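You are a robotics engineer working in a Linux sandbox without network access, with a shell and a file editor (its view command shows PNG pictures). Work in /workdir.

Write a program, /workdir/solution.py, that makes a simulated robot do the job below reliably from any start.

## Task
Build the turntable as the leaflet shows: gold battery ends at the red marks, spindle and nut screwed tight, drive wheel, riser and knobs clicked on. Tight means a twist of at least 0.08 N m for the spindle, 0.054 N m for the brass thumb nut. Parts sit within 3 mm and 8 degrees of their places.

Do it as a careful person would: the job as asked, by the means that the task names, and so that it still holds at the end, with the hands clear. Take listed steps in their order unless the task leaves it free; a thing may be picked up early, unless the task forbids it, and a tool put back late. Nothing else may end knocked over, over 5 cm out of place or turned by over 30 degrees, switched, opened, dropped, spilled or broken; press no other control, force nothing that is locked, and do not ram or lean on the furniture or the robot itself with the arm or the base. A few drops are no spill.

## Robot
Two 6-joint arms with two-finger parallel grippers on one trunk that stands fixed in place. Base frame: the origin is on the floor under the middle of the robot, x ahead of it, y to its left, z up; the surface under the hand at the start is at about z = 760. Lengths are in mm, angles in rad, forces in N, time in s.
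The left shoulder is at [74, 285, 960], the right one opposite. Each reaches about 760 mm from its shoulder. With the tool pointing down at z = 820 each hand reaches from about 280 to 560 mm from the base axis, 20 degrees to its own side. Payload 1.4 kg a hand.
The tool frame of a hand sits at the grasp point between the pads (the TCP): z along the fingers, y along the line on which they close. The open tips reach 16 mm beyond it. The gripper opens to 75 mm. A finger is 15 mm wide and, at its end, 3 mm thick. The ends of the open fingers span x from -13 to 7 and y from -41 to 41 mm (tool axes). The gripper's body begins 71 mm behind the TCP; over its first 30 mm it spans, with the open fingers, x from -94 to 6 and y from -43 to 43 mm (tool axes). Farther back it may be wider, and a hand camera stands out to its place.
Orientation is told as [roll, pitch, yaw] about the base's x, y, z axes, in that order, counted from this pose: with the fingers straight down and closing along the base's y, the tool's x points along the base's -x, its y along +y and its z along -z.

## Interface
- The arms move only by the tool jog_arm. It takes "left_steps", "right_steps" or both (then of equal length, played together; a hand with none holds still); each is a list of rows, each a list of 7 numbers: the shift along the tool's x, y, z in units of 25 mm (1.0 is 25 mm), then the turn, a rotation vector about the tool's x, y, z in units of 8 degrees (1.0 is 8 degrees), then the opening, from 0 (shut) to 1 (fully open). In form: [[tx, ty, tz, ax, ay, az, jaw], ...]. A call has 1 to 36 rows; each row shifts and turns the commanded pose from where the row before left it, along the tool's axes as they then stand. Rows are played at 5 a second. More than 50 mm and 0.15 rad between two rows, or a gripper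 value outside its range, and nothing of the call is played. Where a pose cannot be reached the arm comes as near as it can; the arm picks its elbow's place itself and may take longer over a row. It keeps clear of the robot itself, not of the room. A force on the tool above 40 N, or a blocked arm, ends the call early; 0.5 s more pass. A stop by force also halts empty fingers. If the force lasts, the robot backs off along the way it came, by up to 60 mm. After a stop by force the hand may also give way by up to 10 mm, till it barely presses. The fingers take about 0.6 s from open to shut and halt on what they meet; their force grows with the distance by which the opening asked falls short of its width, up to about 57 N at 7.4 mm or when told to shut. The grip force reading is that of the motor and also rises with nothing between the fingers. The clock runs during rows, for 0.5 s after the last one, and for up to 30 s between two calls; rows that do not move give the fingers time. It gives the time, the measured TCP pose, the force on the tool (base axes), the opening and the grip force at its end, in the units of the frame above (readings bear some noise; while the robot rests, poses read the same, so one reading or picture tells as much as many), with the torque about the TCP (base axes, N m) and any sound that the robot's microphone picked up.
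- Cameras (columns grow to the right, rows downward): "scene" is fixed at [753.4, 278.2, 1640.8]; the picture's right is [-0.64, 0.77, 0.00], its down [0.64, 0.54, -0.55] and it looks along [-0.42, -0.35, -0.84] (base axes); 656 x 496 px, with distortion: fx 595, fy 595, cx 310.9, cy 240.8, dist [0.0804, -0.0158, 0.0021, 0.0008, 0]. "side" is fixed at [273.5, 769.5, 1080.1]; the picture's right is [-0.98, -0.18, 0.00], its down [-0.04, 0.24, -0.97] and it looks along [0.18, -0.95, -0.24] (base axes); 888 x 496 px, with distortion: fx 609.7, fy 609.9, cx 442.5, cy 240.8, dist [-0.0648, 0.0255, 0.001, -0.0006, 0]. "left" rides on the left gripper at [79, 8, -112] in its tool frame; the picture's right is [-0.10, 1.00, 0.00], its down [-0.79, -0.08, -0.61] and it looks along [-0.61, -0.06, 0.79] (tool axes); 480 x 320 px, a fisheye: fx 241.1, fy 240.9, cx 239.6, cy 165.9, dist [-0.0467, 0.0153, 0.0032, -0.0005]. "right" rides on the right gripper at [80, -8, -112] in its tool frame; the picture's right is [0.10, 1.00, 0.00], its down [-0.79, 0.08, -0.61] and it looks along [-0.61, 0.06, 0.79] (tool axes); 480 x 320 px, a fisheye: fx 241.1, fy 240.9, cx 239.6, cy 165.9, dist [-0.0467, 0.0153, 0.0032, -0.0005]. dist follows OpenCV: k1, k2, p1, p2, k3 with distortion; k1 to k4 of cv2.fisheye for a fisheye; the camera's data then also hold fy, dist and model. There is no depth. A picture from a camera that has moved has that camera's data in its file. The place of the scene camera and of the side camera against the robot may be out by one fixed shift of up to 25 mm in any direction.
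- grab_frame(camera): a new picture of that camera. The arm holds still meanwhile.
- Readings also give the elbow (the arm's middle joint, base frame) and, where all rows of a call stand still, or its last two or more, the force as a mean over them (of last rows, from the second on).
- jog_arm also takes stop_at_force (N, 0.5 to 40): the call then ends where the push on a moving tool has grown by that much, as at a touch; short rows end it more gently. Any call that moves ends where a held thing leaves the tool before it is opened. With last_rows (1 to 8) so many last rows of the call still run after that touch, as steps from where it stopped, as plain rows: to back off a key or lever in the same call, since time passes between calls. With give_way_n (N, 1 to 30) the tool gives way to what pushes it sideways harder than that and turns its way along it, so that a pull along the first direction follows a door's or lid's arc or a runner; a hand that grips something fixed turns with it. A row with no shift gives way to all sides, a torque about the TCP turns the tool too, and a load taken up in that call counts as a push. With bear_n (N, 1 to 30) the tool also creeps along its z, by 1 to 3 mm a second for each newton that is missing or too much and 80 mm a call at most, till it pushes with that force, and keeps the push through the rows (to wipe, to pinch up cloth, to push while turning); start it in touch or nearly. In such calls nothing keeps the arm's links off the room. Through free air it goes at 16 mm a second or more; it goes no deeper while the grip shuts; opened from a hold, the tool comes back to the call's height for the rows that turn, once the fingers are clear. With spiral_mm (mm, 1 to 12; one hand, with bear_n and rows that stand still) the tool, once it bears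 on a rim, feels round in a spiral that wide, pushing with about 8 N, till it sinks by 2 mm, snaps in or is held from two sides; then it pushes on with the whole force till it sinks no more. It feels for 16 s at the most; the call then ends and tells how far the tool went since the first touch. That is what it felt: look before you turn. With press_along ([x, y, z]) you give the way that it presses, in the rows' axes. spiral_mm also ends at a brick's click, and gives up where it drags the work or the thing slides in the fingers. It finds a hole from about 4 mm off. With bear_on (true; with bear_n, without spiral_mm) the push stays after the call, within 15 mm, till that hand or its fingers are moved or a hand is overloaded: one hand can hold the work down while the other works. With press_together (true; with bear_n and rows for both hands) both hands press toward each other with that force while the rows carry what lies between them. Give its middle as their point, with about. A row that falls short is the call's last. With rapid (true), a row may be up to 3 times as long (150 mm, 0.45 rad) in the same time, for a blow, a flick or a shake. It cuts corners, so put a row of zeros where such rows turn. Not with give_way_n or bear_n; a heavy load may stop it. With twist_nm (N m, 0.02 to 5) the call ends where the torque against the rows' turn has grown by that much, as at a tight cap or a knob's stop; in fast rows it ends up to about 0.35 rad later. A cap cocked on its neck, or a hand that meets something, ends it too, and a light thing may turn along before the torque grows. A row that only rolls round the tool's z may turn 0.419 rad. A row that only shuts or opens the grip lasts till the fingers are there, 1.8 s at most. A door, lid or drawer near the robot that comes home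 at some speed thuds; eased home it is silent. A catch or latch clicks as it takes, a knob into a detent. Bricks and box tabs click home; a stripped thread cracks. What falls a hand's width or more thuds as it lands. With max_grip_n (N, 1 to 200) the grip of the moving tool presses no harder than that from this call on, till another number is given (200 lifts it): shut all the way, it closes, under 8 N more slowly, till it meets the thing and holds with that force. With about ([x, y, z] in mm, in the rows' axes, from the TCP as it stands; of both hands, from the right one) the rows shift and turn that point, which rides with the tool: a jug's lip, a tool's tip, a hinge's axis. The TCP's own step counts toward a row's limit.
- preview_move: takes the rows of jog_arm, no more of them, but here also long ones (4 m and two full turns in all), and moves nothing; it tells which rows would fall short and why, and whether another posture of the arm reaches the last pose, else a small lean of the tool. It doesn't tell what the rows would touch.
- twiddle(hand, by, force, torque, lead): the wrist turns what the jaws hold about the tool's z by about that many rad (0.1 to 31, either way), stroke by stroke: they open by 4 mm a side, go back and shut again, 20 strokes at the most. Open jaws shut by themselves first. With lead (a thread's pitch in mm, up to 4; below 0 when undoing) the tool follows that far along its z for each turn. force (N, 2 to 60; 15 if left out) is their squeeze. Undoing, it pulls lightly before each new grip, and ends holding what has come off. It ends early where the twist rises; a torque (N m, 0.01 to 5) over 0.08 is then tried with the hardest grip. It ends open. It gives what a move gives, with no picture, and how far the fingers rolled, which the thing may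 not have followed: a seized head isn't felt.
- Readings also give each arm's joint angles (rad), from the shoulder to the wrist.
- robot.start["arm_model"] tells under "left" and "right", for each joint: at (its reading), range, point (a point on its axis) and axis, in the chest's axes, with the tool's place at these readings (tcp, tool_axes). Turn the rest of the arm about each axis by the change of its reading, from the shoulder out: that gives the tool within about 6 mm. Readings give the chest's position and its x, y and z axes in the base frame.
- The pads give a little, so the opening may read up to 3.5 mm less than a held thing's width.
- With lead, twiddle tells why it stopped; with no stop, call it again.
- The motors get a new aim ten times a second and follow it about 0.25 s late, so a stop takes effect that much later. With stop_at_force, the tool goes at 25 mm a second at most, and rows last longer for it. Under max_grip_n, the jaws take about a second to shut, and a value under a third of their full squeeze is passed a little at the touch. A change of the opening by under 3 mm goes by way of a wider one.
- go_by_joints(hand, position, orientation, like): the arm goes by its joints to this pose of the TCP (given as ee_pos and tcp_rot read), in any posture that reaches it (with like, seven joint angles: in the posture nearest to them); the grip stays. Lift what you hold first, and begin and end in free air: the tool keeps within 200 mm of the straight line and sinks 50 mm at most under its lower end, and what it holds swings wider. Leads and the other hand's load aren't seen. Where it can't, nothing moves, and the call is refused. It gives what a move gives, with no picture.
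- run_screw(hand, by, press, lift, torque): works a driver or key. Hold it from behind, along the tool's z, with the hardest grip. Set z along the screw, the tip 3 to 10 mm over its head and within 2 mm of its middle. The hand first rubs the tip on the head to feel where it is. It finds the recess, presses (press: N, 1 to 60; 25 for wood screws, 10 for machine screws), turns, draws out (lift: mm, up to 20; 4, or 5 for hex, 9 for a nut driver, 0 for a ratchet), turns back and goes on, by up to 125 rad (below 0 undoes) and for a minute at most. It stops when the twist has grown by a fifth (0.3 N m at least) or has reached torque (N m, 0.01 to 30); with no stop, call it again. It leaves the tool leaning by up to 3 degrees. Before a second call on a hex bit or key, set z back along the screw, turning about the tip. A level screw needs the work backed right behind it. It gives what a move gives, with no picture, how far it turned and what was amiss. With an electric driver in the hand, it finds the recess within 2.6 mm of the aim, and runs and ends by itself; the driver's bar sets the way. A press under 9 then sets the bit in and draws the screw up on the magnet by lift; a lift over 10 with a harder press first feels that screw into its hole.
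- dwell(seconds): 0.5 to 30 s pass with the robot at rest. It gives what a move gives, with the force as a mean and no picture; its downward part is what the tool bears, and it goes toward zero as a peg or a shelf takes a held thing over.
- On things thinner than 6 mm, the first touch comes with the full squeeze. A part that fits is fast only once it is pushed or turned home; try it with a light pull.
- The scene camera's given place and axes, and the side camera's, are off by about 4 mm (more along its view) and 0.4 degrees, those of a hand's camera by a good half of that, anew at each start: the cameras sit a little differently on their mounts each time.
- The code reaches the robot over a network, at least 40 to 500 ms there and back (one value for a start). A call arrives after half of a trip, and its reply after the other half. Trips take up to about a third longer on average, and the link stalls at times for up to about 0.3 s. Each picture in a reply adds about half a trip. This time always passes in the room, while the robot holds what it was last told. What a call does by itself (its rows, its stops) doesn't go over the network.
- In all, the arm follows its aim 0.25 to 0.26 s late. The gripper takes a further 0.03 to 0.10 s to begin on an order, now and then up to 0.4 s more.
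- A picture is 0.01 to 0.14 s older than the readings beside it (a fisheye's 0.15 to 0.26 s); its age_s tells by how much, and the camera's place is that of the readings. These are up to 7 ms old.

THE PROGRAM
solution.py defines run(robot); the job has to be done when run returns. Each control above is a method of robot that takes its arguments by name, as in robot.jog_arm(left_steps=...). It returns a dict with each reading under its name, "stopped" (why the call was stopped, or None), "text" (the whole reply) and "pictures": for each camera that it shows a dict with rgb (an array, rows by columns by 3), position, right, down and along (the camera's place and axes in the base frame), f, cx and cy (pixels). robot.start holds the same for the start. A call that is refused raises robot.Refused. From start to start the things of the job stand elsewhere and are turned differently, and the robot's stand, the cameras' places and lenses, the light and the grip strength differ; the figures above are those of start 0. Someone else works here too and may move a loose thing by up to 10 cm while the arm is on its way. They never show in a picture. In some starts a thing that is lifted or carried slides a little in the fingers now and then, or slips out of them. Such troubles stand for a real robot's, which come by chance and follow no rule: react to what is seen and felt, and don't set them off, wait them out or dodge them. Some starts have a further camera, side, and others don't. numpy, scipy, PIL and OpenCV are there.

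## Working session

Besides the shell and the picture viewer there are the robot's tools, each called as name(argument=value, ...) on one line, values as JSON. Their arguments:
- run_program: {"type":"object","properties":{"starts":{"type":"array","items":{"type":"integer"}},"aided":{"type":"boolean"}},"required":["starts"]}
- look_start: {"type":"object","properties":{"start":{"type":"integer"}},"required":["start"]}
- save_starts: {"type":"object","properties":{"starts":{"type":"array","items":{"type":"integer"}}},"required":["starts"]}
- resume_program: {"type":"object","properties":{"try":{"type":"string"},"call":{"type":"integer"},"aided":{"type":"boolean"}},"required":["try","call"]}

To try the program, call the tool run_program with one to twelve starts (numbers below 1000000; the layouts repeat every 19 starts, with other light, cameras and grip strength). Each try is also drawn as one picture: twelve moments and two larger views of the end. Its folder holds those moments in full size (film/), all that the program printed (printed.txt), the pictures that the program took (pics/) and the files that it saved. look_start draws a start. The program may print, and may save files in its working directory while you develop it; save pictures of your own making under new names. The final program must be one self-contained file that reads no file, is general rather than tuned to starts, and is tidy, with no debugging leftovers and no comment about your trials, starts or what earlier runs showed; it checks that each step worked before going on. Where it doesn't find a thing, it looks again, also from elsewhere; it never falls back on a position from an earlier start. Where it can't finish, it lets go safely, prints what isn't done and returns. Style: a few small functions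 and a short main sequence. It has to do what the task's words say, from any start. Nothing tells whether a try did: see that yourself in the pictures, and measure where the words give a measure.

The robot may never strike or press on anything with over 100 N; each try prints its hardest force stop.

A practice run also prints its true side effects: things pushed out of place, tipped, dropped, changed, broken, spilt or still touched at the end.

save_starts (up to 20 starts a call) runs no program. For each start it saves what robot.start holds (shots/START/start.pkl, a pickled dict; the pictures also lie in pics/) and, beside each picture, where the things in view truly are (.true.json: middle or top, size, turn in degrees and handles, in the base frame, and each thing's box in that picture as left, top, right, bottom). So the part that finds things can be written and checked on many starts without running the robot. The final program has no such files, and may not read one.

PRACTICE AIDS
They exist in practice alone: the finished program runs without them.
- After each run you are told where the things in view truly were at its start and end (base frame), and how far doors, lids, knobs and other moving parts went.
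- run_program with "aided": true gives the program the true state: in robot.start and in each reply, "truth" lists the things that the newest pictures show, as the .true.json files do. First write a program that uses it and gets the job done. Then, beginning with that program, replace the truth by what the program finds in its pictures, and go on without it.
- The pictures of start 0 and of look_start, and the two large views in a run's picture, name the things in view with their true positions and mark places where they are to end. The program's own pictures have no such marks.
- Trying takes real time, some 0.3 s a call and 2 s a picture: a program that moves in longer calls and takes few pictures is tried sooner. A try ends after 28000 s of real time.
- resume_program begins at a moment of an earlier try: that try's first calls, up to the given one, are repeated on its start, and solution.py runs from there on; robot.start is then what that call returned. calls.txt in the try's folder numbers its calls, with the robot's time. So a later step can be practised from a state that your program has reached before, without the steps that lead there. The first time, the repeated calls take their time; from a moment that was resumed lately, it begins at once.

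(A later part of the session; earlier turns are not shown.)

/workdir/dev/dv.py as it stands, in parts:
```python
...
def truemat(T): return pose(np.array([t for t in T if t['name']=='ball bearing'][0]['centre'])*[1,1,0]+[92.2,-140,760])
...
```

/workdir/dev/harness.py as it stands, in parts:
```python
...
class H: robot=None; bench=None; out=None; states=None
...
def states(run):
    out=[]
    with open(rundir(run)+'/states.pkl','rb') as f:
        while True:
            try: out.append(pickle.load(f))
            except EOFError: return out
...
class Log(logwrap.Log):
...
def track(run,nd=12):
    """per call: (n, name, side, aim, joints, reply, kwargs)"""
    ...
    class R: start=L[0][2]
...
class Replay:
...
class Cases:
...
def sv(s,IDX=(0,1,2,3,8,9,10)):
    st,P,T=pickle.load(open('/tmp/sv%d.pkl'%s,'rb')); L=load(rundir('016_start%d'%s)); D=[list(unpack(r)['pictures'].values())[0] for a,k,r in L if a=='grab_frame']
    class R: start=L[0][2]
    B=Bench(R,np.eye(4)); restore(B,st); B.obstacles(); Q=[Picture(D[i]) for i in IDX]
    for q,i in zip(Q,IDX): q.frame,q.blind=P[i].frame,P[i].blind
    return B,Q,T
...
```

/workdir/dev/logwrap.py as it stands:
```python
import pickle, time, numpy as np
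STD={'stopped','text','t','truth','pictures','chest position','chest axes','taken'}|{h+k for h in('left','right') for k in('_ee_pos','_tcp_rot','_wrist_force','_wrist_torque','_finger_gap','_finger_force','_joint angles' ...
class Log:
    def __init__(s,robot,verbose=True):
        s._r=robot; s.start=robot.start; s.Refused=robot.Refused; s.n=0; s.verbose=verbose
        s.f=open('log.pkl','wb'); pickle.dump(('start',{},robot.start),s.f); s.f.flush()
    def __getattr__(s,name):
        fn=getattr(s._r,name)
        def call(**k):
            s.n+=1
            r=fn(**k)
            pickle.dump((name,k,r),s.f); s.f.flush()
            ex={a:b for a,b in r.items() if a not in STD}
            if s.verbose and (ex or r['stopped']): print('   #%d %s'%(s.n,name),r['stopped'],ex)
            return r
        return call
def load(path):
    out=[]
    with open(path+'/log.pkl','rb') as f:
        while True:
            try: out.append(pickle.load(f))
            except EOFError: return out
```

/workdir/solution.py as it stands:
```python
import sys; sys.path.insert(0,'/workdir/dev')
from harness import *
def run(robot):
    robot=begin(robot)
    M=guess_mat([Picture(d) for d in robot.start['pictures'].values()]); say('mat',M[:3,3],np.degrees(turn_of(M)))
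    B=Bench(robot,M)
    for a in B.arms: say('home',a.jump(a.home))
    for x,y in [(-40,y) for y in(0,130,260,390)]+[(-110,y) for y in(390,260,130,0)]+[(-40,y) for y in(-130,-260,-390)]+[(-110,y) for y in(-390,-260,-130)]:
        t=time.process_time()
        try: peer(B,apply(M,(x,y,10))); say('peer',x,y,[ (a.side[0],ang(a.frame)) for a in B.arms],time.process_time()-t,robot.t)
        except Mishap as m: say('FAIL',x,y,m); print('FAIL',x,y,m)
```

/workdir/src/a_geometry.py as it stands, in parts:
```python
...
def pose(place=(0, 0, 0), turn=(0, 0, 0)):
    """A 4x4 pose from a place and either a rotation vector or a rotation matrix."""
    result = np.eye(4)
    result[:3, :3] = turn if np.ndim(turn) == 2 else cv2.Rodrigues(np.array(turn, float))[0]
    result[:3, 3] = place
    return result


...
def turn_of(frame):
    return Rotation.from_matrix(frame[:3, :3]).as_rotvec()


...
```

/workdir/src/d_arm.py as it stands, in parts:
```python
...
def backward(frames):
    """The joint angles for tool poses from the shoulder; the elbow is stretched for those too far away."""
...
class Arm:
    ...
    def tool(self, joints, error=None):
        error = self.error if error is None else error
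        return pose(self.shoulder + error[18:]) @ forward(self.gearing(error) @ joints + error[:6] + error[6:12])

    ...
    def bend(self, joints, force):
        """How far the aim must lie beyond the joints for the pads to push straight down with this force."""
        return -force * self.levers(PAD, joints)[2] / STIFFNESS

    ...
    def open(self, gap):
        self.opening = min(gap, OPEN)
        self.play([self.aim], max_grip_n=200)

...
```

View /workdir/start0/pics/000_scene.png

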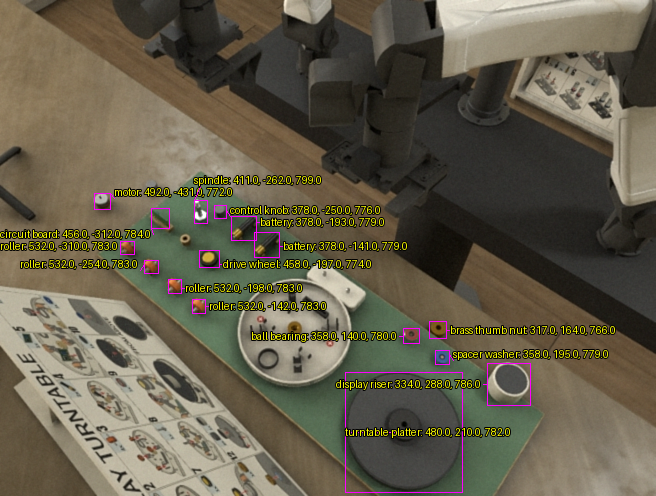

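```bash
cd /workdir; grep -v "look\|settle\|inhand" runs/012_start0/notes.txt | cut -c1-150 | awk -F'[# ]' '$2>545' | grep -v "STROKE [2-3][0-9]" | head -110; echo; cat runs/014_start0/solution.py; cut -c1-170 runs/014_start0/notes.txt | grep -v "look\|settle" | head -60
```

```text
#554   shut 20.50 22.50 [2.1,-1.6,1.7,-0.4,-0.6,0.]
#555   spot 0.49 93 [-0.6,0.6,0.,0.,0.,-0.]
#565 DIP bearing 0 [0.,0.] [-1.1,-0.2,-3.3]
#568 SUNK -0.96
#570   press 4 [0.6,-0.4,0.3,-0.1,-0.1,0.1]
#570 PRESSED [-1.,-1.5,-0.7]
#573   spot 0.74 136 [-0.4,-0.3,0.,0.,-0.,-0.]
#573   TRUTH [0.7,-0.3,0.5] 0.00 0 [801.0, 808.0]
#574 PLAN platter 11 left (20, -10) base (20, -40) t=1247
#576   spot 0.90 508 [-0.,-0.,0.,0.,0.,-0.]
#582   shut 38.90 22.80 [-0.1,-0.2,-0.,0.,0.1,-0.1]
#583   spot 0.94 482 [-0.,-0.,0.,0.,0.,-0.]
#600 DIP platter 0 [0.,0.] [-2.3,1.2,-2.7]
#601 SUNK 29.67
#611 DIP platter 1 [0.,0.] [-2.2,0.7,-2.9]
#612 SUNK 29.48
#627 DIP platter 2 [0.2,0.] [-3.2,1.8,-2.4]
#628 SUNK 29.64
#633 DIP platter 3 [0.2,0.] [-2.7,0.9,-2.5]
#634 SUNK 29.84
#636   press 4 [1.3,0.6,-6.,0.3,-0.4,0.2]
#636 PRESSED [-1.4,0.8,23.8]
#639   spot 0.73 494 [-0.,0.,0.,-0.,0.,0.]
#639   TRUTH [0.5,0.,0.8] -121.00 0 [799.0, 825.0]
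#639 PLAN washer 12 left (20, -90) base (20, -40) t=1328
#641   spot 0.89 93 [-0.1,-0.5,0.,0.,0.,0.]
#644   shut 19.10 21.40 [1.,0.3,-0.8,0.,-0.1,0.1]
#645   spot 0.62 55 [0.3,-0.1,0.,0.,0.,0.]
#652 DIP washer 0 [0.,0.] [-0.6,0.1,-2.5]
#653 SUNK 1.93
#655   press 4 [0.4,0.,-2.,-0.,-0.,0.1]
#655 PRESSED [0.7,-0.5,-0.1]
#658   spot 0.80 76 [0.2,-0.1,0.,-0.,-0.,0.]
#658   TRUTH [0.2,-1.4,0.8] -40.00 0 [825.0, 829.0]
#659 PLAN nut 13 left (20, 0) base (20, -40) t=1357
#661   spot 0.90 99 [0.,-0.,0.,0.,0.,0.]
#666   shut 21.40 20.70 [0.1,-0.5,0.7,-0.1,-0.1,-0.]
#667   spot 0.90 60 [0.1,0.1,0.,0.,0.,-0.]
#681 DIP nut 0 [0.,0.] [-0.1,0.4,-4.5]
#681 SUNK 0
#683   press 4 [0.7,0.8,0.5,-0.,-0.,0.1]
#683 PRESSED [0.6,1.2,8.]
#683 swing 90 -80 7.97
#684 STROKE 0 -79.91 7.97 [0.4,2.,-2.4] 0.01 [1.,-1.2,4.3] [0.1,1.,1.1,-0.2,-0.3,-0.1]
#687   TRUTH [0.6,-1.,1.3] 126.00 0 [837.0, 849.0]
#690   shut 21.80 9.80 [0.3,0.1,-4.5,0.5,-0.1,0.]
#691 STROKE 1 -80.02 7.70 [-0.2,-0.6,-6.] -0.02 [1.8,-1.3,2.2] [0.1,0.6,1.,0.3,0.4,-0.1]
#694   TRUTH [0.7,-0.6,0.9] -52.00 0 [836.0, 848.0]
#696   shut 23.10 7.00 [-0.2,0.2,0.1,-0.,-0.,0.]
#697   ! jog_arm stopped in row 4 (left hand): the torque grew by the amount asked; the commanded pose is now the measured one {'stopped in row 4 (lef
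#698 STROKE 2 82.63 7.11 [1.3,0.9,-4.7] 0.03 [0.4,-1.,-0.6] [-0.,0.,0.,0.1,0.,0.]
#701   TRUTH [0.5,-0.6,0.9] -70.00 0 [836.0, 848.0]
#702   shut 22.10 8.30 [0.3,0.7,-0.7,0.3,-0.1,0.3]
#703 STROKE 3 -79.92 7.08 [0.,0.6,-3.4] 0.00 [-1.,0.8,2.6] [0.1,1.2,0.4,0.5,0.1,-0.2]
#706   TRUTH [0.5,-0.6,1.5] 128.00 0 [836.0, 848.0]
#707   shut 21.80 10.00 [1.,1.3,0.2,0.5,-0.3,0.3]
#708 STROKE 4 -79.71 6.49 [1.2,-0.2,-0.4] -0.02 [2.5,-2.1,5.8] [0.1,0.6,2.2,-0.6,-0.,-0.4]
#711   TRUTH [0.6,-0.6,1.1] -51.00 0 [835.0, 847.0]
#712   shut 23.10 7.70 [-0.1,0.4,-3.7,0.4,0.2,0.1]
#713 STROKE 5 -80.08 5.90 [0.6,0.5,-6.2] 0.07 [-1.6,0.5,1.1] [0.1,0.7,0.8,0.4,-0.2,-0.1]
#716   TRUTH [0.6,-0.6,1.7] 127.00 0 [835.0, 847.0]
#718   shut 22.40 13.20 [-0.2,0.,0.1,0.,0.,-0.1]
#719 STROKE 6 -79.92 5.31 [0.3,1.1,-3.2] 0.05 [-2.5,2.2,0.5] [0.1,0.8,1.2,-0.1,-0.2,-0.2]
#722   TRUTH [0.6,-0.5,1.3] -52.00 0 [834.0, 846.0]
#730   shut 23.10 6.80 [-0.2,0.4,-1.6,0.2,0.2,0.]
#731 STROKE 7 -79.92 4.72 [1.1,0.6,-7.] -0.01 [1.1,-0.4,3.] [0.1,0.5,0.8,0.5,-0.3,-0.2]
#734   TRUTH [0.6,-0.6,0.9] 128.00 0 [833.0, 845.0]
#735   shut 22.80 6.40 [0.7,-0.,-0.7,0.1,-0.1,0.3]
#736 STROKE 8 -80.06 4.13 [0.3,0.9,-5.4] 0.04 [-2.5,1.2,0.2] [0.1,0.8,0.7,0.3,-0.1,-0.]
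#739   TRUTH [0.5,-0.7,1.5] -53.00 0 [833.0, 845.0]
#741   shut 22.40 13.90 [0.1,-0.,0.5,0.,0.,0.]
#742 STROKE 9 -79.67 3.54 [1.3,2.5,-2.5] 0.04 [-1.7,0.9,1.8] [-0.,1.6,-0.2,0.8,-0.3,-0.3]
#745   TRUTH [0.5,-0.8,1.] 128.00 0 [832.0, 844.0]
#747   shut 23.10 6.30 [-0.5,0.6,-0.9,0.4,0.3,-0.]
#748 STROKE 10 -79.71 2.95 [1.2,2.4,-6.8] 0.00 [-3.3,0.8,0.2] [-0.1,1.3,-0.6,1.4,-0.2,-0.2]
#751   TRUTH [0.6,-0.5,0.6] -53.00 0 [831.0, 843.0]
#753   shut 22.40 11.60 [-0.9,0.4,-4.2,0.1,0.4,0.]
#754 STROKE 11 -80.05 2.36 [1.,1.9,-5.7] -0.02 [-1.5,2.5,1.2] [-0.,1.2,-0.2,1.,-0.2,0.1]
#757   TRUTH [0.5,-0.5,1.2] 129.00 0 [831.0, 843.0]
#758   shut 21.80 8.40 [1.5,0.7,-1.6,0.2,-0.2,0.1]
#759 STROKE 12 -79.92 1.77 [0.6,-0.5,-2.7] 0.03 [-0.2,-1.,1.8] [0.1,1.2,0.6,0.6,0.2,-0.2]
#762   TRUTH [0.5,-0.7,0.8] -50.00 0 [830.0, 842.0]
#763   shut 22.10 8.30 [-0.1,0.8,-0.6,0.5,0.1,0.2]
#764   ! jog_arm stopped in row 23 (left hand): the held thing left the tool; the commanded pose is now the measured one {'stopped in row 23 (left han
#765 STROKE 13 -53.23 1.18 [-0.2,-17.8,-6.8] 0.02 [-1.8,0.5,-1.] [0.1,-0.1,0.2,-0.2,-0.1,0.1]
#768   TRUTH [0.5,-0.4,1.3] -155.00 0 [830.0, 842.0]
#770   shut 21.80 14.60 [0.2,-0.,-0.1,0.,0.,0.2]
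#771   ! jog_arm stopped in row 18 (left hand): the held thing left the tool; the commanded pose is now the measured one {'stopped in row 18 (left han
#772 STROKE 14 -14.97 0.68 [12.6,-12.9,-0.5] 0.01 [-0.7,-0.4,-0.4] [0.1,-0.,-0.,0.,-0.,-0.1]
#775   TRUTH [0.6,-0.4,1.7] -155.00 0 [830.0, 842.0]
#777   shut 21.40 13.90 [0.8,-0.5,0.5,-0.1,-0.2,-0.1]
#778   ! jog_arm stopped in row 13 (left hand): the held thing left the tool; the commanded pose is now the measured one {'stopped in row 13 (left han
#779 STROKE 15 19.88 0.32 [18.,-7.2,-1.8] -0.03 [0.4,0.3,-0.1] [-0.1,0.1,-0.1,0.1,0.,-0.]
#782   TRUTH [0.4,-0.4,1.9] -155.00 0 [830.0, 842.0]
#785   shut 21.80 13.20 [0.9,0.4,-0.4,0.1,-0.2,0.4]
#788   spot 0.84 99 [0.9,0.4,-0.,0.,0.,0.]
#788   TRUTH [-0.4,-0.9,2.] -155.00 0 [830.0, 842.0]
#788 PLAN knob 14 right (0, 60) base (0, 140) t=1683
#791   spot 0.17 86 [-1.,0.3,0.,0.,0.,0.]
#796   shut 17.80 21.70 [0.9,0.7,1.5,-0.,-0.4,0.1]
#797   spot 0.35 40 [0.9,-0.5,0.,0.,0.,-0.]
#807 DIP knob 0 [0.,0.] [0.1,0.4,-3.3]
#808 SUNK 1.94
#809   ! jog_arm None {'heard': 'snap'}
#810   press 15 [-0.2,-0.9,-1.5,-0.3,0.2,-0.1]
#810 PRESSED [0.5,-0.4,0.5]
#813   spot 0.58 78 [0.3,0.5,0.,-0.,-0.,0.]
#813   TRUTH [0.1,-0.2,1.5] -10.00 0 [790.0, 805.0]
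#814 PLAN riser 16 left (15, -90) base (15, -40) t=1724
#817   spot 0.99 355 [0.,-0.2,0.,0.,0.,-0.]

import sys; sys.path.insert(0,'/workdir/dev')
from harness import *
def run(robot):
    robot,B=resume(robot,'012_start0',376); a=B.arms[1]; p=B.parts[9]; B.look(a)
    hold=p.grip_at(14,15); seat=pose(20*Z)
    tool=lambda y:B.base.frame@seat@spin(Z,y)@hold
    a.open(36); y=ang(a.frame)[1]; say(y)
    a.follow(a.solve(np.array([raised(tool(v),24) for v in np.linspace(y,70,10)]))); y=70
    for grip,push in((10,0),(25,0),(25,8),(57,25)):
        a.glide(tool(y)); B.look(a); a.settle(tool(y),PAD,1,1); a.shut(grip); say('PUSH',push)
        for i in range(8):
            y-=1.5; a.follow(a.solve(np.array([tool(y)]*3)),push)
            say(np.degrees(a.aim-a.joints),a.reply['right_wrist_torque'][2],a.gap,a.reply['right_finger_force'],a.reply['right_wrist_force'])
        B.look(a); g_work.truth(B,a,p); a.open(36)
#378 130
#384   shut 19.80 7.90 [-0.,-0.7,-2.9,0.,0.1,-0.5]
#384 PUSH 0
#385 [0.1,-0.4,-0.1,0.2,-0.2,-0.5] -0.05 19.50 7.00 [2.6, 1.5, 0.5]
#386 [0.1,-0.5,0.1,-0.,-0.2,-0.4] 0.01 19.50 6.50 [2.1, 1.7, 0.9]
#387 [0.1,-0.4,-0.1,0.2,-0.3,-0.2] -0.08 19.10 10.80 [-0.1, -0.1, -1.0]
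#388 [0.1,-0.2,-0.3,0.4,-0.2,-0.2] -0.06 18.80 10.00 [2.6, 1.8, 1.2]
#389 [0.1,-0.1,-0.7,0.6,-0.,-0.3] -0.02 18.80 8.80 [-2.2, -0.4, -1.8]
#390 [0.,-0.3,-0.3,0.1,-0.2,-0.8] 0.09 18.80 8.60 [-1.7, -1.2, -2.2]
#391 [-0.,-0.2,-0.3,0.2,-0.3,-1.1] 0.15 18.80 8.90 [1.7, 1.2, 0.2]
#392 [-0.,-0.1,-0.4,0.3,-0.4,-1.2] 0.09 18.80 9.30 [1.8, 0.9, 0.5]
#393   TRUTH [1.1,0.2,0.] 151.00 0 [780.0, 840.0]
#401   shut 18.80 21.30 [-2.1,-1.,-3.4,-0.9,0.4,0.1]
#401 PUSH 0
#402 [-0.2,-0.3,-0.4,-0.2,0.5,-1.1] 0.15 18.80 21.90 [0.1, -0.8, -2.0]
#403 [-0.1,-0.1,-0.6,0.,0.2,-1.4] 0.15 18.80 21.40 [-0.5, -1.0, -1.7]
#404 [-0.2,-0.3,-0.3,-0.3,0.,-2.1] 0.22 18.80 22.00 [-1.3, -1.9, -3.3]
#405 [-0.1,-0.4,-0.,-0.6,-0.1,-2.3] 0.25 18.80 21.40 [1.6, 0.9, 0.0]
#406 [-0.,-0.3,-0.3,-0.3,-0.3,-2.6] 0.31 18.80 22.50 [2.6, 0.9, 1.3]
#407 [-0.,-0.3,-0.2,-0.4,-0.3,-2.8] 0.31 19.10 23.10 [1.9, 0.3, -0.4]
#408 [0.,-0.4,-0.1,-0.5,-0.3,-2.5] 0.28 19.10 24.80 [2.6, 0.8, 0.3]
#409 [-0.,-0.4,-0.,-0.6,-0.3,-2.6] 0.31 19.10 25.00 [0.8, 0.0, -0.6]
#410   TRUTH [0.3,-0.4,0.] 146.00 0 [780.0, 840.0]
#418   shut 20.10 21.90 [0.5,0.8,0.6,0.2,-0.2,0.]
#418 PUSH 8
#419 [0.1,2.9,1.3,1.6,-0.3,-1.2] 0.17 20.10 22.00 [-0.3, -0.3, 7.3]
#420 [0.2,2.8,1.6,1.4,-0.6,-2.2] 0.20 20.10 22.50 [-1.0, -2.0, 6.8]
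#421 [-0.,2.8,1.6,1.4,-0.5,-2.4] 0.25 20.10 22.60 [0.4, -0.3, 7.0]
#422 [-0.1,2.8,1.6,1.5,-0.5,-2.5] 0.27 20.10 24.00 [-0.3, -1.5, 7.0]
#423 [-0.1,2.7,1.7,1.4,-0.5,-2.4] 0.25 20.50 24.60 [0.1, -0.7, 7.4]
#424 [-0.,2.7,1.6,1.5,-0.5,-2.5] 0.29 20.50 25.30 [1.7, -0.4, 8.3]
#425 [-0.,2.8,1.5,1.6,-0.4,-2.3] 0.23 20.50 25.30 [0.9, 0.2, 7.3]
#426 [0.1,2.8,1.5,1.6,-0.5,-2.2] 0.20 20.50 26.50 [1.5, 0.3, 6.2]
#427   TRUTH [1.3,-0.3,0.] 146.00 0 [780.0, 840.0]
#438   shut 20.50 56.80 [-0.6,0.8,-0.7,0.1,0.2,-0.1]
#438 PUSH 25
#439 [0.,9.,5.4,2.6,-0.5,-1.3] 0.09 20.50 56.70 [-1.9, -0.8, 23.6]
#440 [-0.,9.,5.1,2.7,-0.7,-2.5] 0.28 20.50 57.20 [0.2, -0.1, 23.4]
#441 [-0.,9.,5.4,2.6,-1.,-3.8] 0.47 20.50 57.30 [-0.4, -1.5, 23.0]
#442 [-0.,9.2,4.7,3.1,-1.2,-4.3] 0.58 20.50 56.80 [0.4, 0.6, 23.8]
#443 [-0.1,9.2,4.7,3.1,-1.1,-4.3] 0.55 20.50 56.60 [0.4, -0.2, 23.6]
#444 [0.,9.,5.2,2.7,-1.1,-4.2] 0.49 20.50 57.20 [0.4, -0.6, 23.6]
#445 [-0.1,9.3,4.6,3.2,-1.1,-4.] 0.52 20.50 56.90 [0.6, 1.1, 23.9]
#446 [-0.3,9.,5.1,2.7,-0.9,-3.2] 0.30 20.50 57.10 [-0.4, -1.3, 23.2]
#447   TRUTH [1.,0.1,0.] 146.00 0 [780.0, 840.0]
```

```bash
cd /workdir; ls /tmp/sv*.pkl /tmp/cases.pkl; cat > dev/t50.py <<'E'
from harness import *
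for s in(1,3,5,7,8,12,13,14,16,17):
    B,P,T=sv(s,(0,)); M=truemat(T); true=(B.mat.frame-M)[:3,3]
    out=[]
    for ref in((400,0,820),(400,100,900),(300,0,850),(400,200,850)):
        sh=[]
        for a in B.arms:
            q=backward(pose(np.array(ref)*(1,a.sign,1)-a.shoulder)@DOWN); sh.append(a.tool(q)[:3,3]-np.array(ref)*(1,a.sign,1)-true)
        out.append(np.r_[sh[0][0],sh[1][0],np.mean(sh,0)].round(0))
    print(s,true.round(0),np.degrees(turn_of(B.mat.frame)[2]).round(0),(np.mean([a.error[18:] for a in B.arms],0)-true).round(0),*out)
E
python dev/t50.py; cat > dev/t51.py <<'E'
from harness import *
for run in('012_start0','012_start2','012_start12'):
    T=track(run); S=states(run); R=Replay(run); H.out=open(os.devnull,'w')
    for name in('roller','battery','motor','platter','riser'):
        ns=[x[0] for x in S if x[1]=='inhand' and R.B.parts[x[2]].name==name][:2]
        if len(ns)<2: continue
        o=[]
        for n in range(ns[0]-2,ns[0]+2):
            _,nm,s,aim,q,r,k=T[n]
            if nm=='grab_frame': continue
            a=R.B.arms[s=='right']; b=a.bend(q,1)
            o.append('%s F%s'%(np.degrees(aim-q)[1:4].round(2),np.round(r[s+'_wrist_force'][2],1)))
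        print(run,name,np.degrees(b)[1:4].round(2),*o)
E
python dev/t51.py
```

```text
/tmp/cases.pkl
/tmp/sv1.pkl
/tmp/sv12.pkl
/tmp/sv13.pkl
/tmp/sv14.pkl
/tmp/sv16.pkl
/tmp/sv17.pkl
/tmp/sv3.pkl
/tmp/sv5.pkl
/tmp/sv7.pkl
/tmp/sv8.pkl
1 [-22.  -4.   0.] 4.0 [  2. -26.  -4.] [ 7.  2.  4.  3. -2.] [-3.  8.  3.  2. -2.] [ 9.  1.  5. -3. -2.] [-11.  15.   2.   1.  -2.]
3 [-10.  -8.   0.] 0.0 [ 4. -3.  3.] [ 2. -1.  1.  5. -1.] [ 0.  2.  1.  4. -2.] [ 2. -2. -0.  2. -1.] [-3.  1. -1.  3. -2.]
5 [14. 10.  0.] 0.0 [9. 0. 0.] [ 1.  4.  3. -3. -1.] [ 2.  3.  2. -2. -0.] [ 2.  6.  4. -4. -1.] [ 2.  1.  1. -0.  0.]
7 [-10.  -8.   0.] 0.0 [-0. -5. -5.] [ 1. -1. -0.  3. -2.] [-1.  0. -0.  3. -2.] [ 3. -2.  0.  3. -2.] [-2.  2.  0.  1. -2.]
8 [-6. -8.  0.] -4.0 [-1. 30. -2.] [-2. -0. -1.  5. -2.] [ 7. -7. -0.  4. -1.] [ 0. -0.  0. 12. -1.] [ 16. -13.   1.   4.  -1.]
12 [-2. -2.  0.] 0.0 [ 8.  2. -1.] [ 5. -0.  2. 11. -3.] [ 2. -0.  1.  8. -3.] [ 8. -1.  4. 12. -3.] [ 0. -3. -1.  5. -2.]
13 [ -8. -14.   0.] 0.0 [9. 1. 7.] [ 3.  1.  2.  5. -3.] [ 3.  2.  2.  5. -2.] [ 3.  1.  2.  5. -2.] [ 0. -1. -0.  4. -1.]
14 [-8. -2.  0.] 0.0 [13. -1. -2.] [ 5.  5.  5. -6. -2.] [ 2.  3.  3. -5. -2.] [ 6.  7.  7. -6. -3.] [ 0. -0.  0. -4. -1.]
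16 [-6.  0.  0.] 0.0 [-5. -2.  2.] [-4.  1. -1. -5. -2.] [-2.  1. -1. -4. -2.] [-4.  1. -2. -7. -1.] [-1.  0. -1. -2. -2.]
17 [-10.  -4.   0.] 0.0 [  1.   2. -10.] [ 1.  1.  1.  5. -1.] [-2.  0. -1.  3. -1.] [ 2.  1.  2.  5. -1.] [-1.  1.  0.  1. -1.]
012_start0 roller [0.39 0.24 0.46] [-1.13 -0.53  0.4 ] F-1.0 [ 0.64  0.92 -0.75] F-0.6 [ 1.04  0.13 -0.83] F0.8
012_start0 battery [ 0.25  0.13 -0.14] [-0.99 -0.31  0.18] F-0.7 [ 0.51  0.59 -0.88] F0.5 [ 0.73  0.76 -1.32] F3.6
012_start0 motor [0.39 0.23 0.41] [-1.11 -0.47  0.26] F-1.2 [ 0.85 -0.09 -0.22] F0.4 [ 0.51  0.63 -1.  ] F0.1
012_start0 platter [0.35 0.21 0.27] [-1.35 -0.79  0.13] F-2.4 [ 0.74 -0.79 -0.35] F-1.0 [-0.24 -0.66 -0.21] F0.7
012_start0 riser [0.35 0.2  0.14] [-0.9  -0.3   0.16] F-0.6 [-0.49  1.51 -1.22] F0.6 [-1.31  1.03 -1.1 ] F-0.1
012_start2 roller [0.29 0.18 0.1 ] [-1.26 -0.69  0.28] F-1.0 [ 0.46 -0.03 -0.22] F0.4 [ 1.15 -0.21 -0.03] F-0.1
012_start2 battery [ 0.27  0.15 -0.06] [-0.94 -0.73  0.62] F-1.9 [ 0.53  0.56 -0.69] F1.4 [ 1.06  0.45 -1.02] F2.7
012_start2 motor [0.32 0.18 0.04] [-1.02 -0.61  0.3 ] F-1.1 [ 0.9   0.19 -0.15] F0.1 [ 0.62  0.52 -0.32] F-0.9
012_start2 platter [0.28 0.17 0.  ] [-0.98 -1.22  0.88] F-2.0 [ 0.54  0.1  -0.21] F0.0 [-0.1   0.13 -0.15] F-1.3
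012_start2 riser [0.28 0.17 0.01] [-0.8  -0.6   0.44] F-1.2 [ 1.07 -0.25  0.32] F0.5 [ 0.52  0.5  -0.59] F1.1
012_start12 roller [0.25 0.17 0.11] [-1.22 -0.53  0.2 ] F0.0 [0.5  0.19 0.18] F0.6 [ 0.57  0.55 -0.45] F0.9
012_start12 battery [0.23 0.15 0.14] [-0.95 -0.74  0.56] F-1.1 [-0.95  0.45 -0.04] F-0.4 [ 0.94  0.17 -0.22] F3.7
012_start12 motor [0.27 0.16 0.02] [-0.63 -0.62  0.45] F-2.2 [0.87 0.23 0.01] F0.8 [ 0.59  0.53 -0.41] F-0.8
012_start12 platter [0.23 0.17 0.03] [-1.14 -0.81  0.81] F-2.5 [ 0.32  0.41 -0.15] F-1.2 [ 0.26  0.3  -0.09] F-0.1
012_start12 riser [0.23 0.17 0.01] [-1.02 -0.48  0.36] F-0.6 [ 0.53  0.55 -0.41] F0.6 [-0.09  0.46 -0.52] F0.5
```

```bash
cd /workdir; grep -h "reach\|meet" runs/01[2-6]*/notes.txt | cut -c1-260 | sort | uniq | head -8; cat dev/mkbench.py dev/t43.py dev/t40.py; cat dev/ov.py dev/cv.py
```

```text
#5 0 0 0 768 170.00 left hand would fall short: row 1 (row 1: the arm would meet the robot's body; short by 4.0 mm and 0.0 rad; no clear posture reaches the last pose fro
#6 0 0 0 800 170.00 left hand would fall short: row 1 (row 1: the arm would meet the robot's body; short by 4.0 mm and 0.0 rad; no clear posture reaches the last pose fro
#7 0 0 0 900 132.00 left hand would fall short: row 1 (row 1: the arm would meet the robot's body; short by 4.0 mm and 0.0 rad; no clear posture reaches the last pose fro
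#8 0 0 -20 768 160.00 left hand would fall short: row 1 (row 1: the arm would meet the robot's body; short by 8.0 mm and 0.0 rad; no clear posture reaches the last pose fro
#940   ! jog_arm None {'left hand out of reach, approached as far as the arm can': "row 15 (row 15: the arm would meet the robot's body; short by 12.0 mm and 0.017 rad)"}
"""collect (state, picture, part, kind) cases from runs"""
from harness import *
C=[]
for run in sys.argv[1:]:
    R=Replay(run); last=None; B=R.B
    for n,k,i,st in R.S:
        if k not in('spot','inhand') or (k,i)==last==('inhand',i) or R.L[n][0]!='grab_frame': continue
        last=k,i
        for j,p in enumerate(B.parts):
            l,c,at=st['things'][3+j]
            if c==2 and p.twist is None: st['things'][3+j]=(p.site,c,at)
        restore(B,st); R.n=n; a=B.arms[R.L[n][1]['camera']=='right']; F=a.frame@a.mount; a.mount_twists=[0]*9; p=a.picture()[0]
        C.append((run,n,st,R.L[n][2],F,np.packbits(p.blind),i,k))
pickle.dump(C,open('/tmp/cases.pkl','wb')); print(len(C))
from harness import *
import collections
K=Cases(); B=K.B
def test(label):
    D=collections.defaultdict(list); t0=time.time()
    for c in K.C:
        p,t=K.get(c); loads=sum(map(B.loads,B.arms),[])
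        if c[1]%3==0:
            e=Edges(p,B.things(),loads); e.align({p:doubt(1,.3)},(2,)); D['mat'].append(e.share(B.mat,60)); D['base'].append(e.share(B.base,60))
        e=Edges(p,[t],B.things(t),1); e.align({t:doubt(1,1)},(3,2)); D[t.name].append(e.share())
    print(label,'%.0fs'%(time.time()-t0),' '.join('%s %.0f/%.0f'%(k[:4],*100*np.percentile(v,[10,50])) for k,v in sorted(D.items())),flush=True)
if __name__=='__main__':
  if sys.argv[1]=='a':
    test('now')
  else:
    NORM.append(12); SHADED+=[WOOD,GREY,SLATE]; test('wgs  '); SHADED+=[BRASS,STEEL,ORANGE,BLUE,RED,BLACK]; test('all  ')
from harness import *
import f_plan
class R: pass
for s in range(20):
    st,T=shot(s); r=R(); r.start=st
    M=guess_mat([Picture(d) for d in st['pictures'].values()]); print(s,M[:3,3]-truemat(T)[:3,3],np.degrees(turn_of(M))[2],list(st['pictures']))
    if s in(5,12,17):
        B=Bench(r,M); out=[]
        f_plan.travel=lambda B,a,t:out.append((a.side[0],*ang(t))); f_plan.make_way=lambda *a:0; B.look=lambda a:0; t=time.time()
        for y in(0,130,260,390,-130,-260,-390): peer(B,apply(M,(-60,y,10)))
        print(out,time.time()-t)
"""ov.py run scale half cols n... : overlays (half=0: whole picture)"""
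from harness import *
sc,half,cols=map(int,sys.argv[2:5]); ims=[]; R=Replay(sys.argv[1])
for n in sys.argv[5:]:
    if 'start' in n: R=Replay(n); continue
    raw=n.endswith('r'); n=int(n.rstrip('r')); a,p=R.at(n); B=R.B; c=apply(a.frame,PAD)
    for k,t in R.after(n):
        try: (B.spot if k=='spot' else B.spot_in_hand)(p,t)
        except Mishap: pass
        if t.local is not None: c=apply(t.frame,t.points.mean(0))
    u=np.clip(p.pixels(c).round().astype(int),half,(480-half,320-half))
    ims.append(tag(overlay(p,B.things()[:1] if raw else B.things()+B.loads(a),sc,(u[0]-half,u[1]-half,u[0]+half,u[1]+half) if half else None,B.things()),n))
sheet(ims,cols)
"""cv.py scale half cols start:n ... overlays of cases"""
from harness import *
sc,half,cols=map(int,sys.argv[1:4]); K=Cases(); B=K.B; ims=[]
for w in sys.argv[4:]:
    s,n=w.split(':'); c=[c for c in K.C if c[0].endswith('start'+s) and c[1]==int(n)][0]; p,t=K.get(c)
    u=np.clip(p.pixels(apply(t.frame,t.points.mean(0))).round().astype(int),half,(480-half,320-half))
    ims.append(tag(overlay(p,B.things()+sum(map(B.loads,B.arms),[]),sc,(u[0]-half,u[1]-half,u[0]+half,u[1]+half) if half else None,B.things()),w))
sheet(ims,cols)
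```

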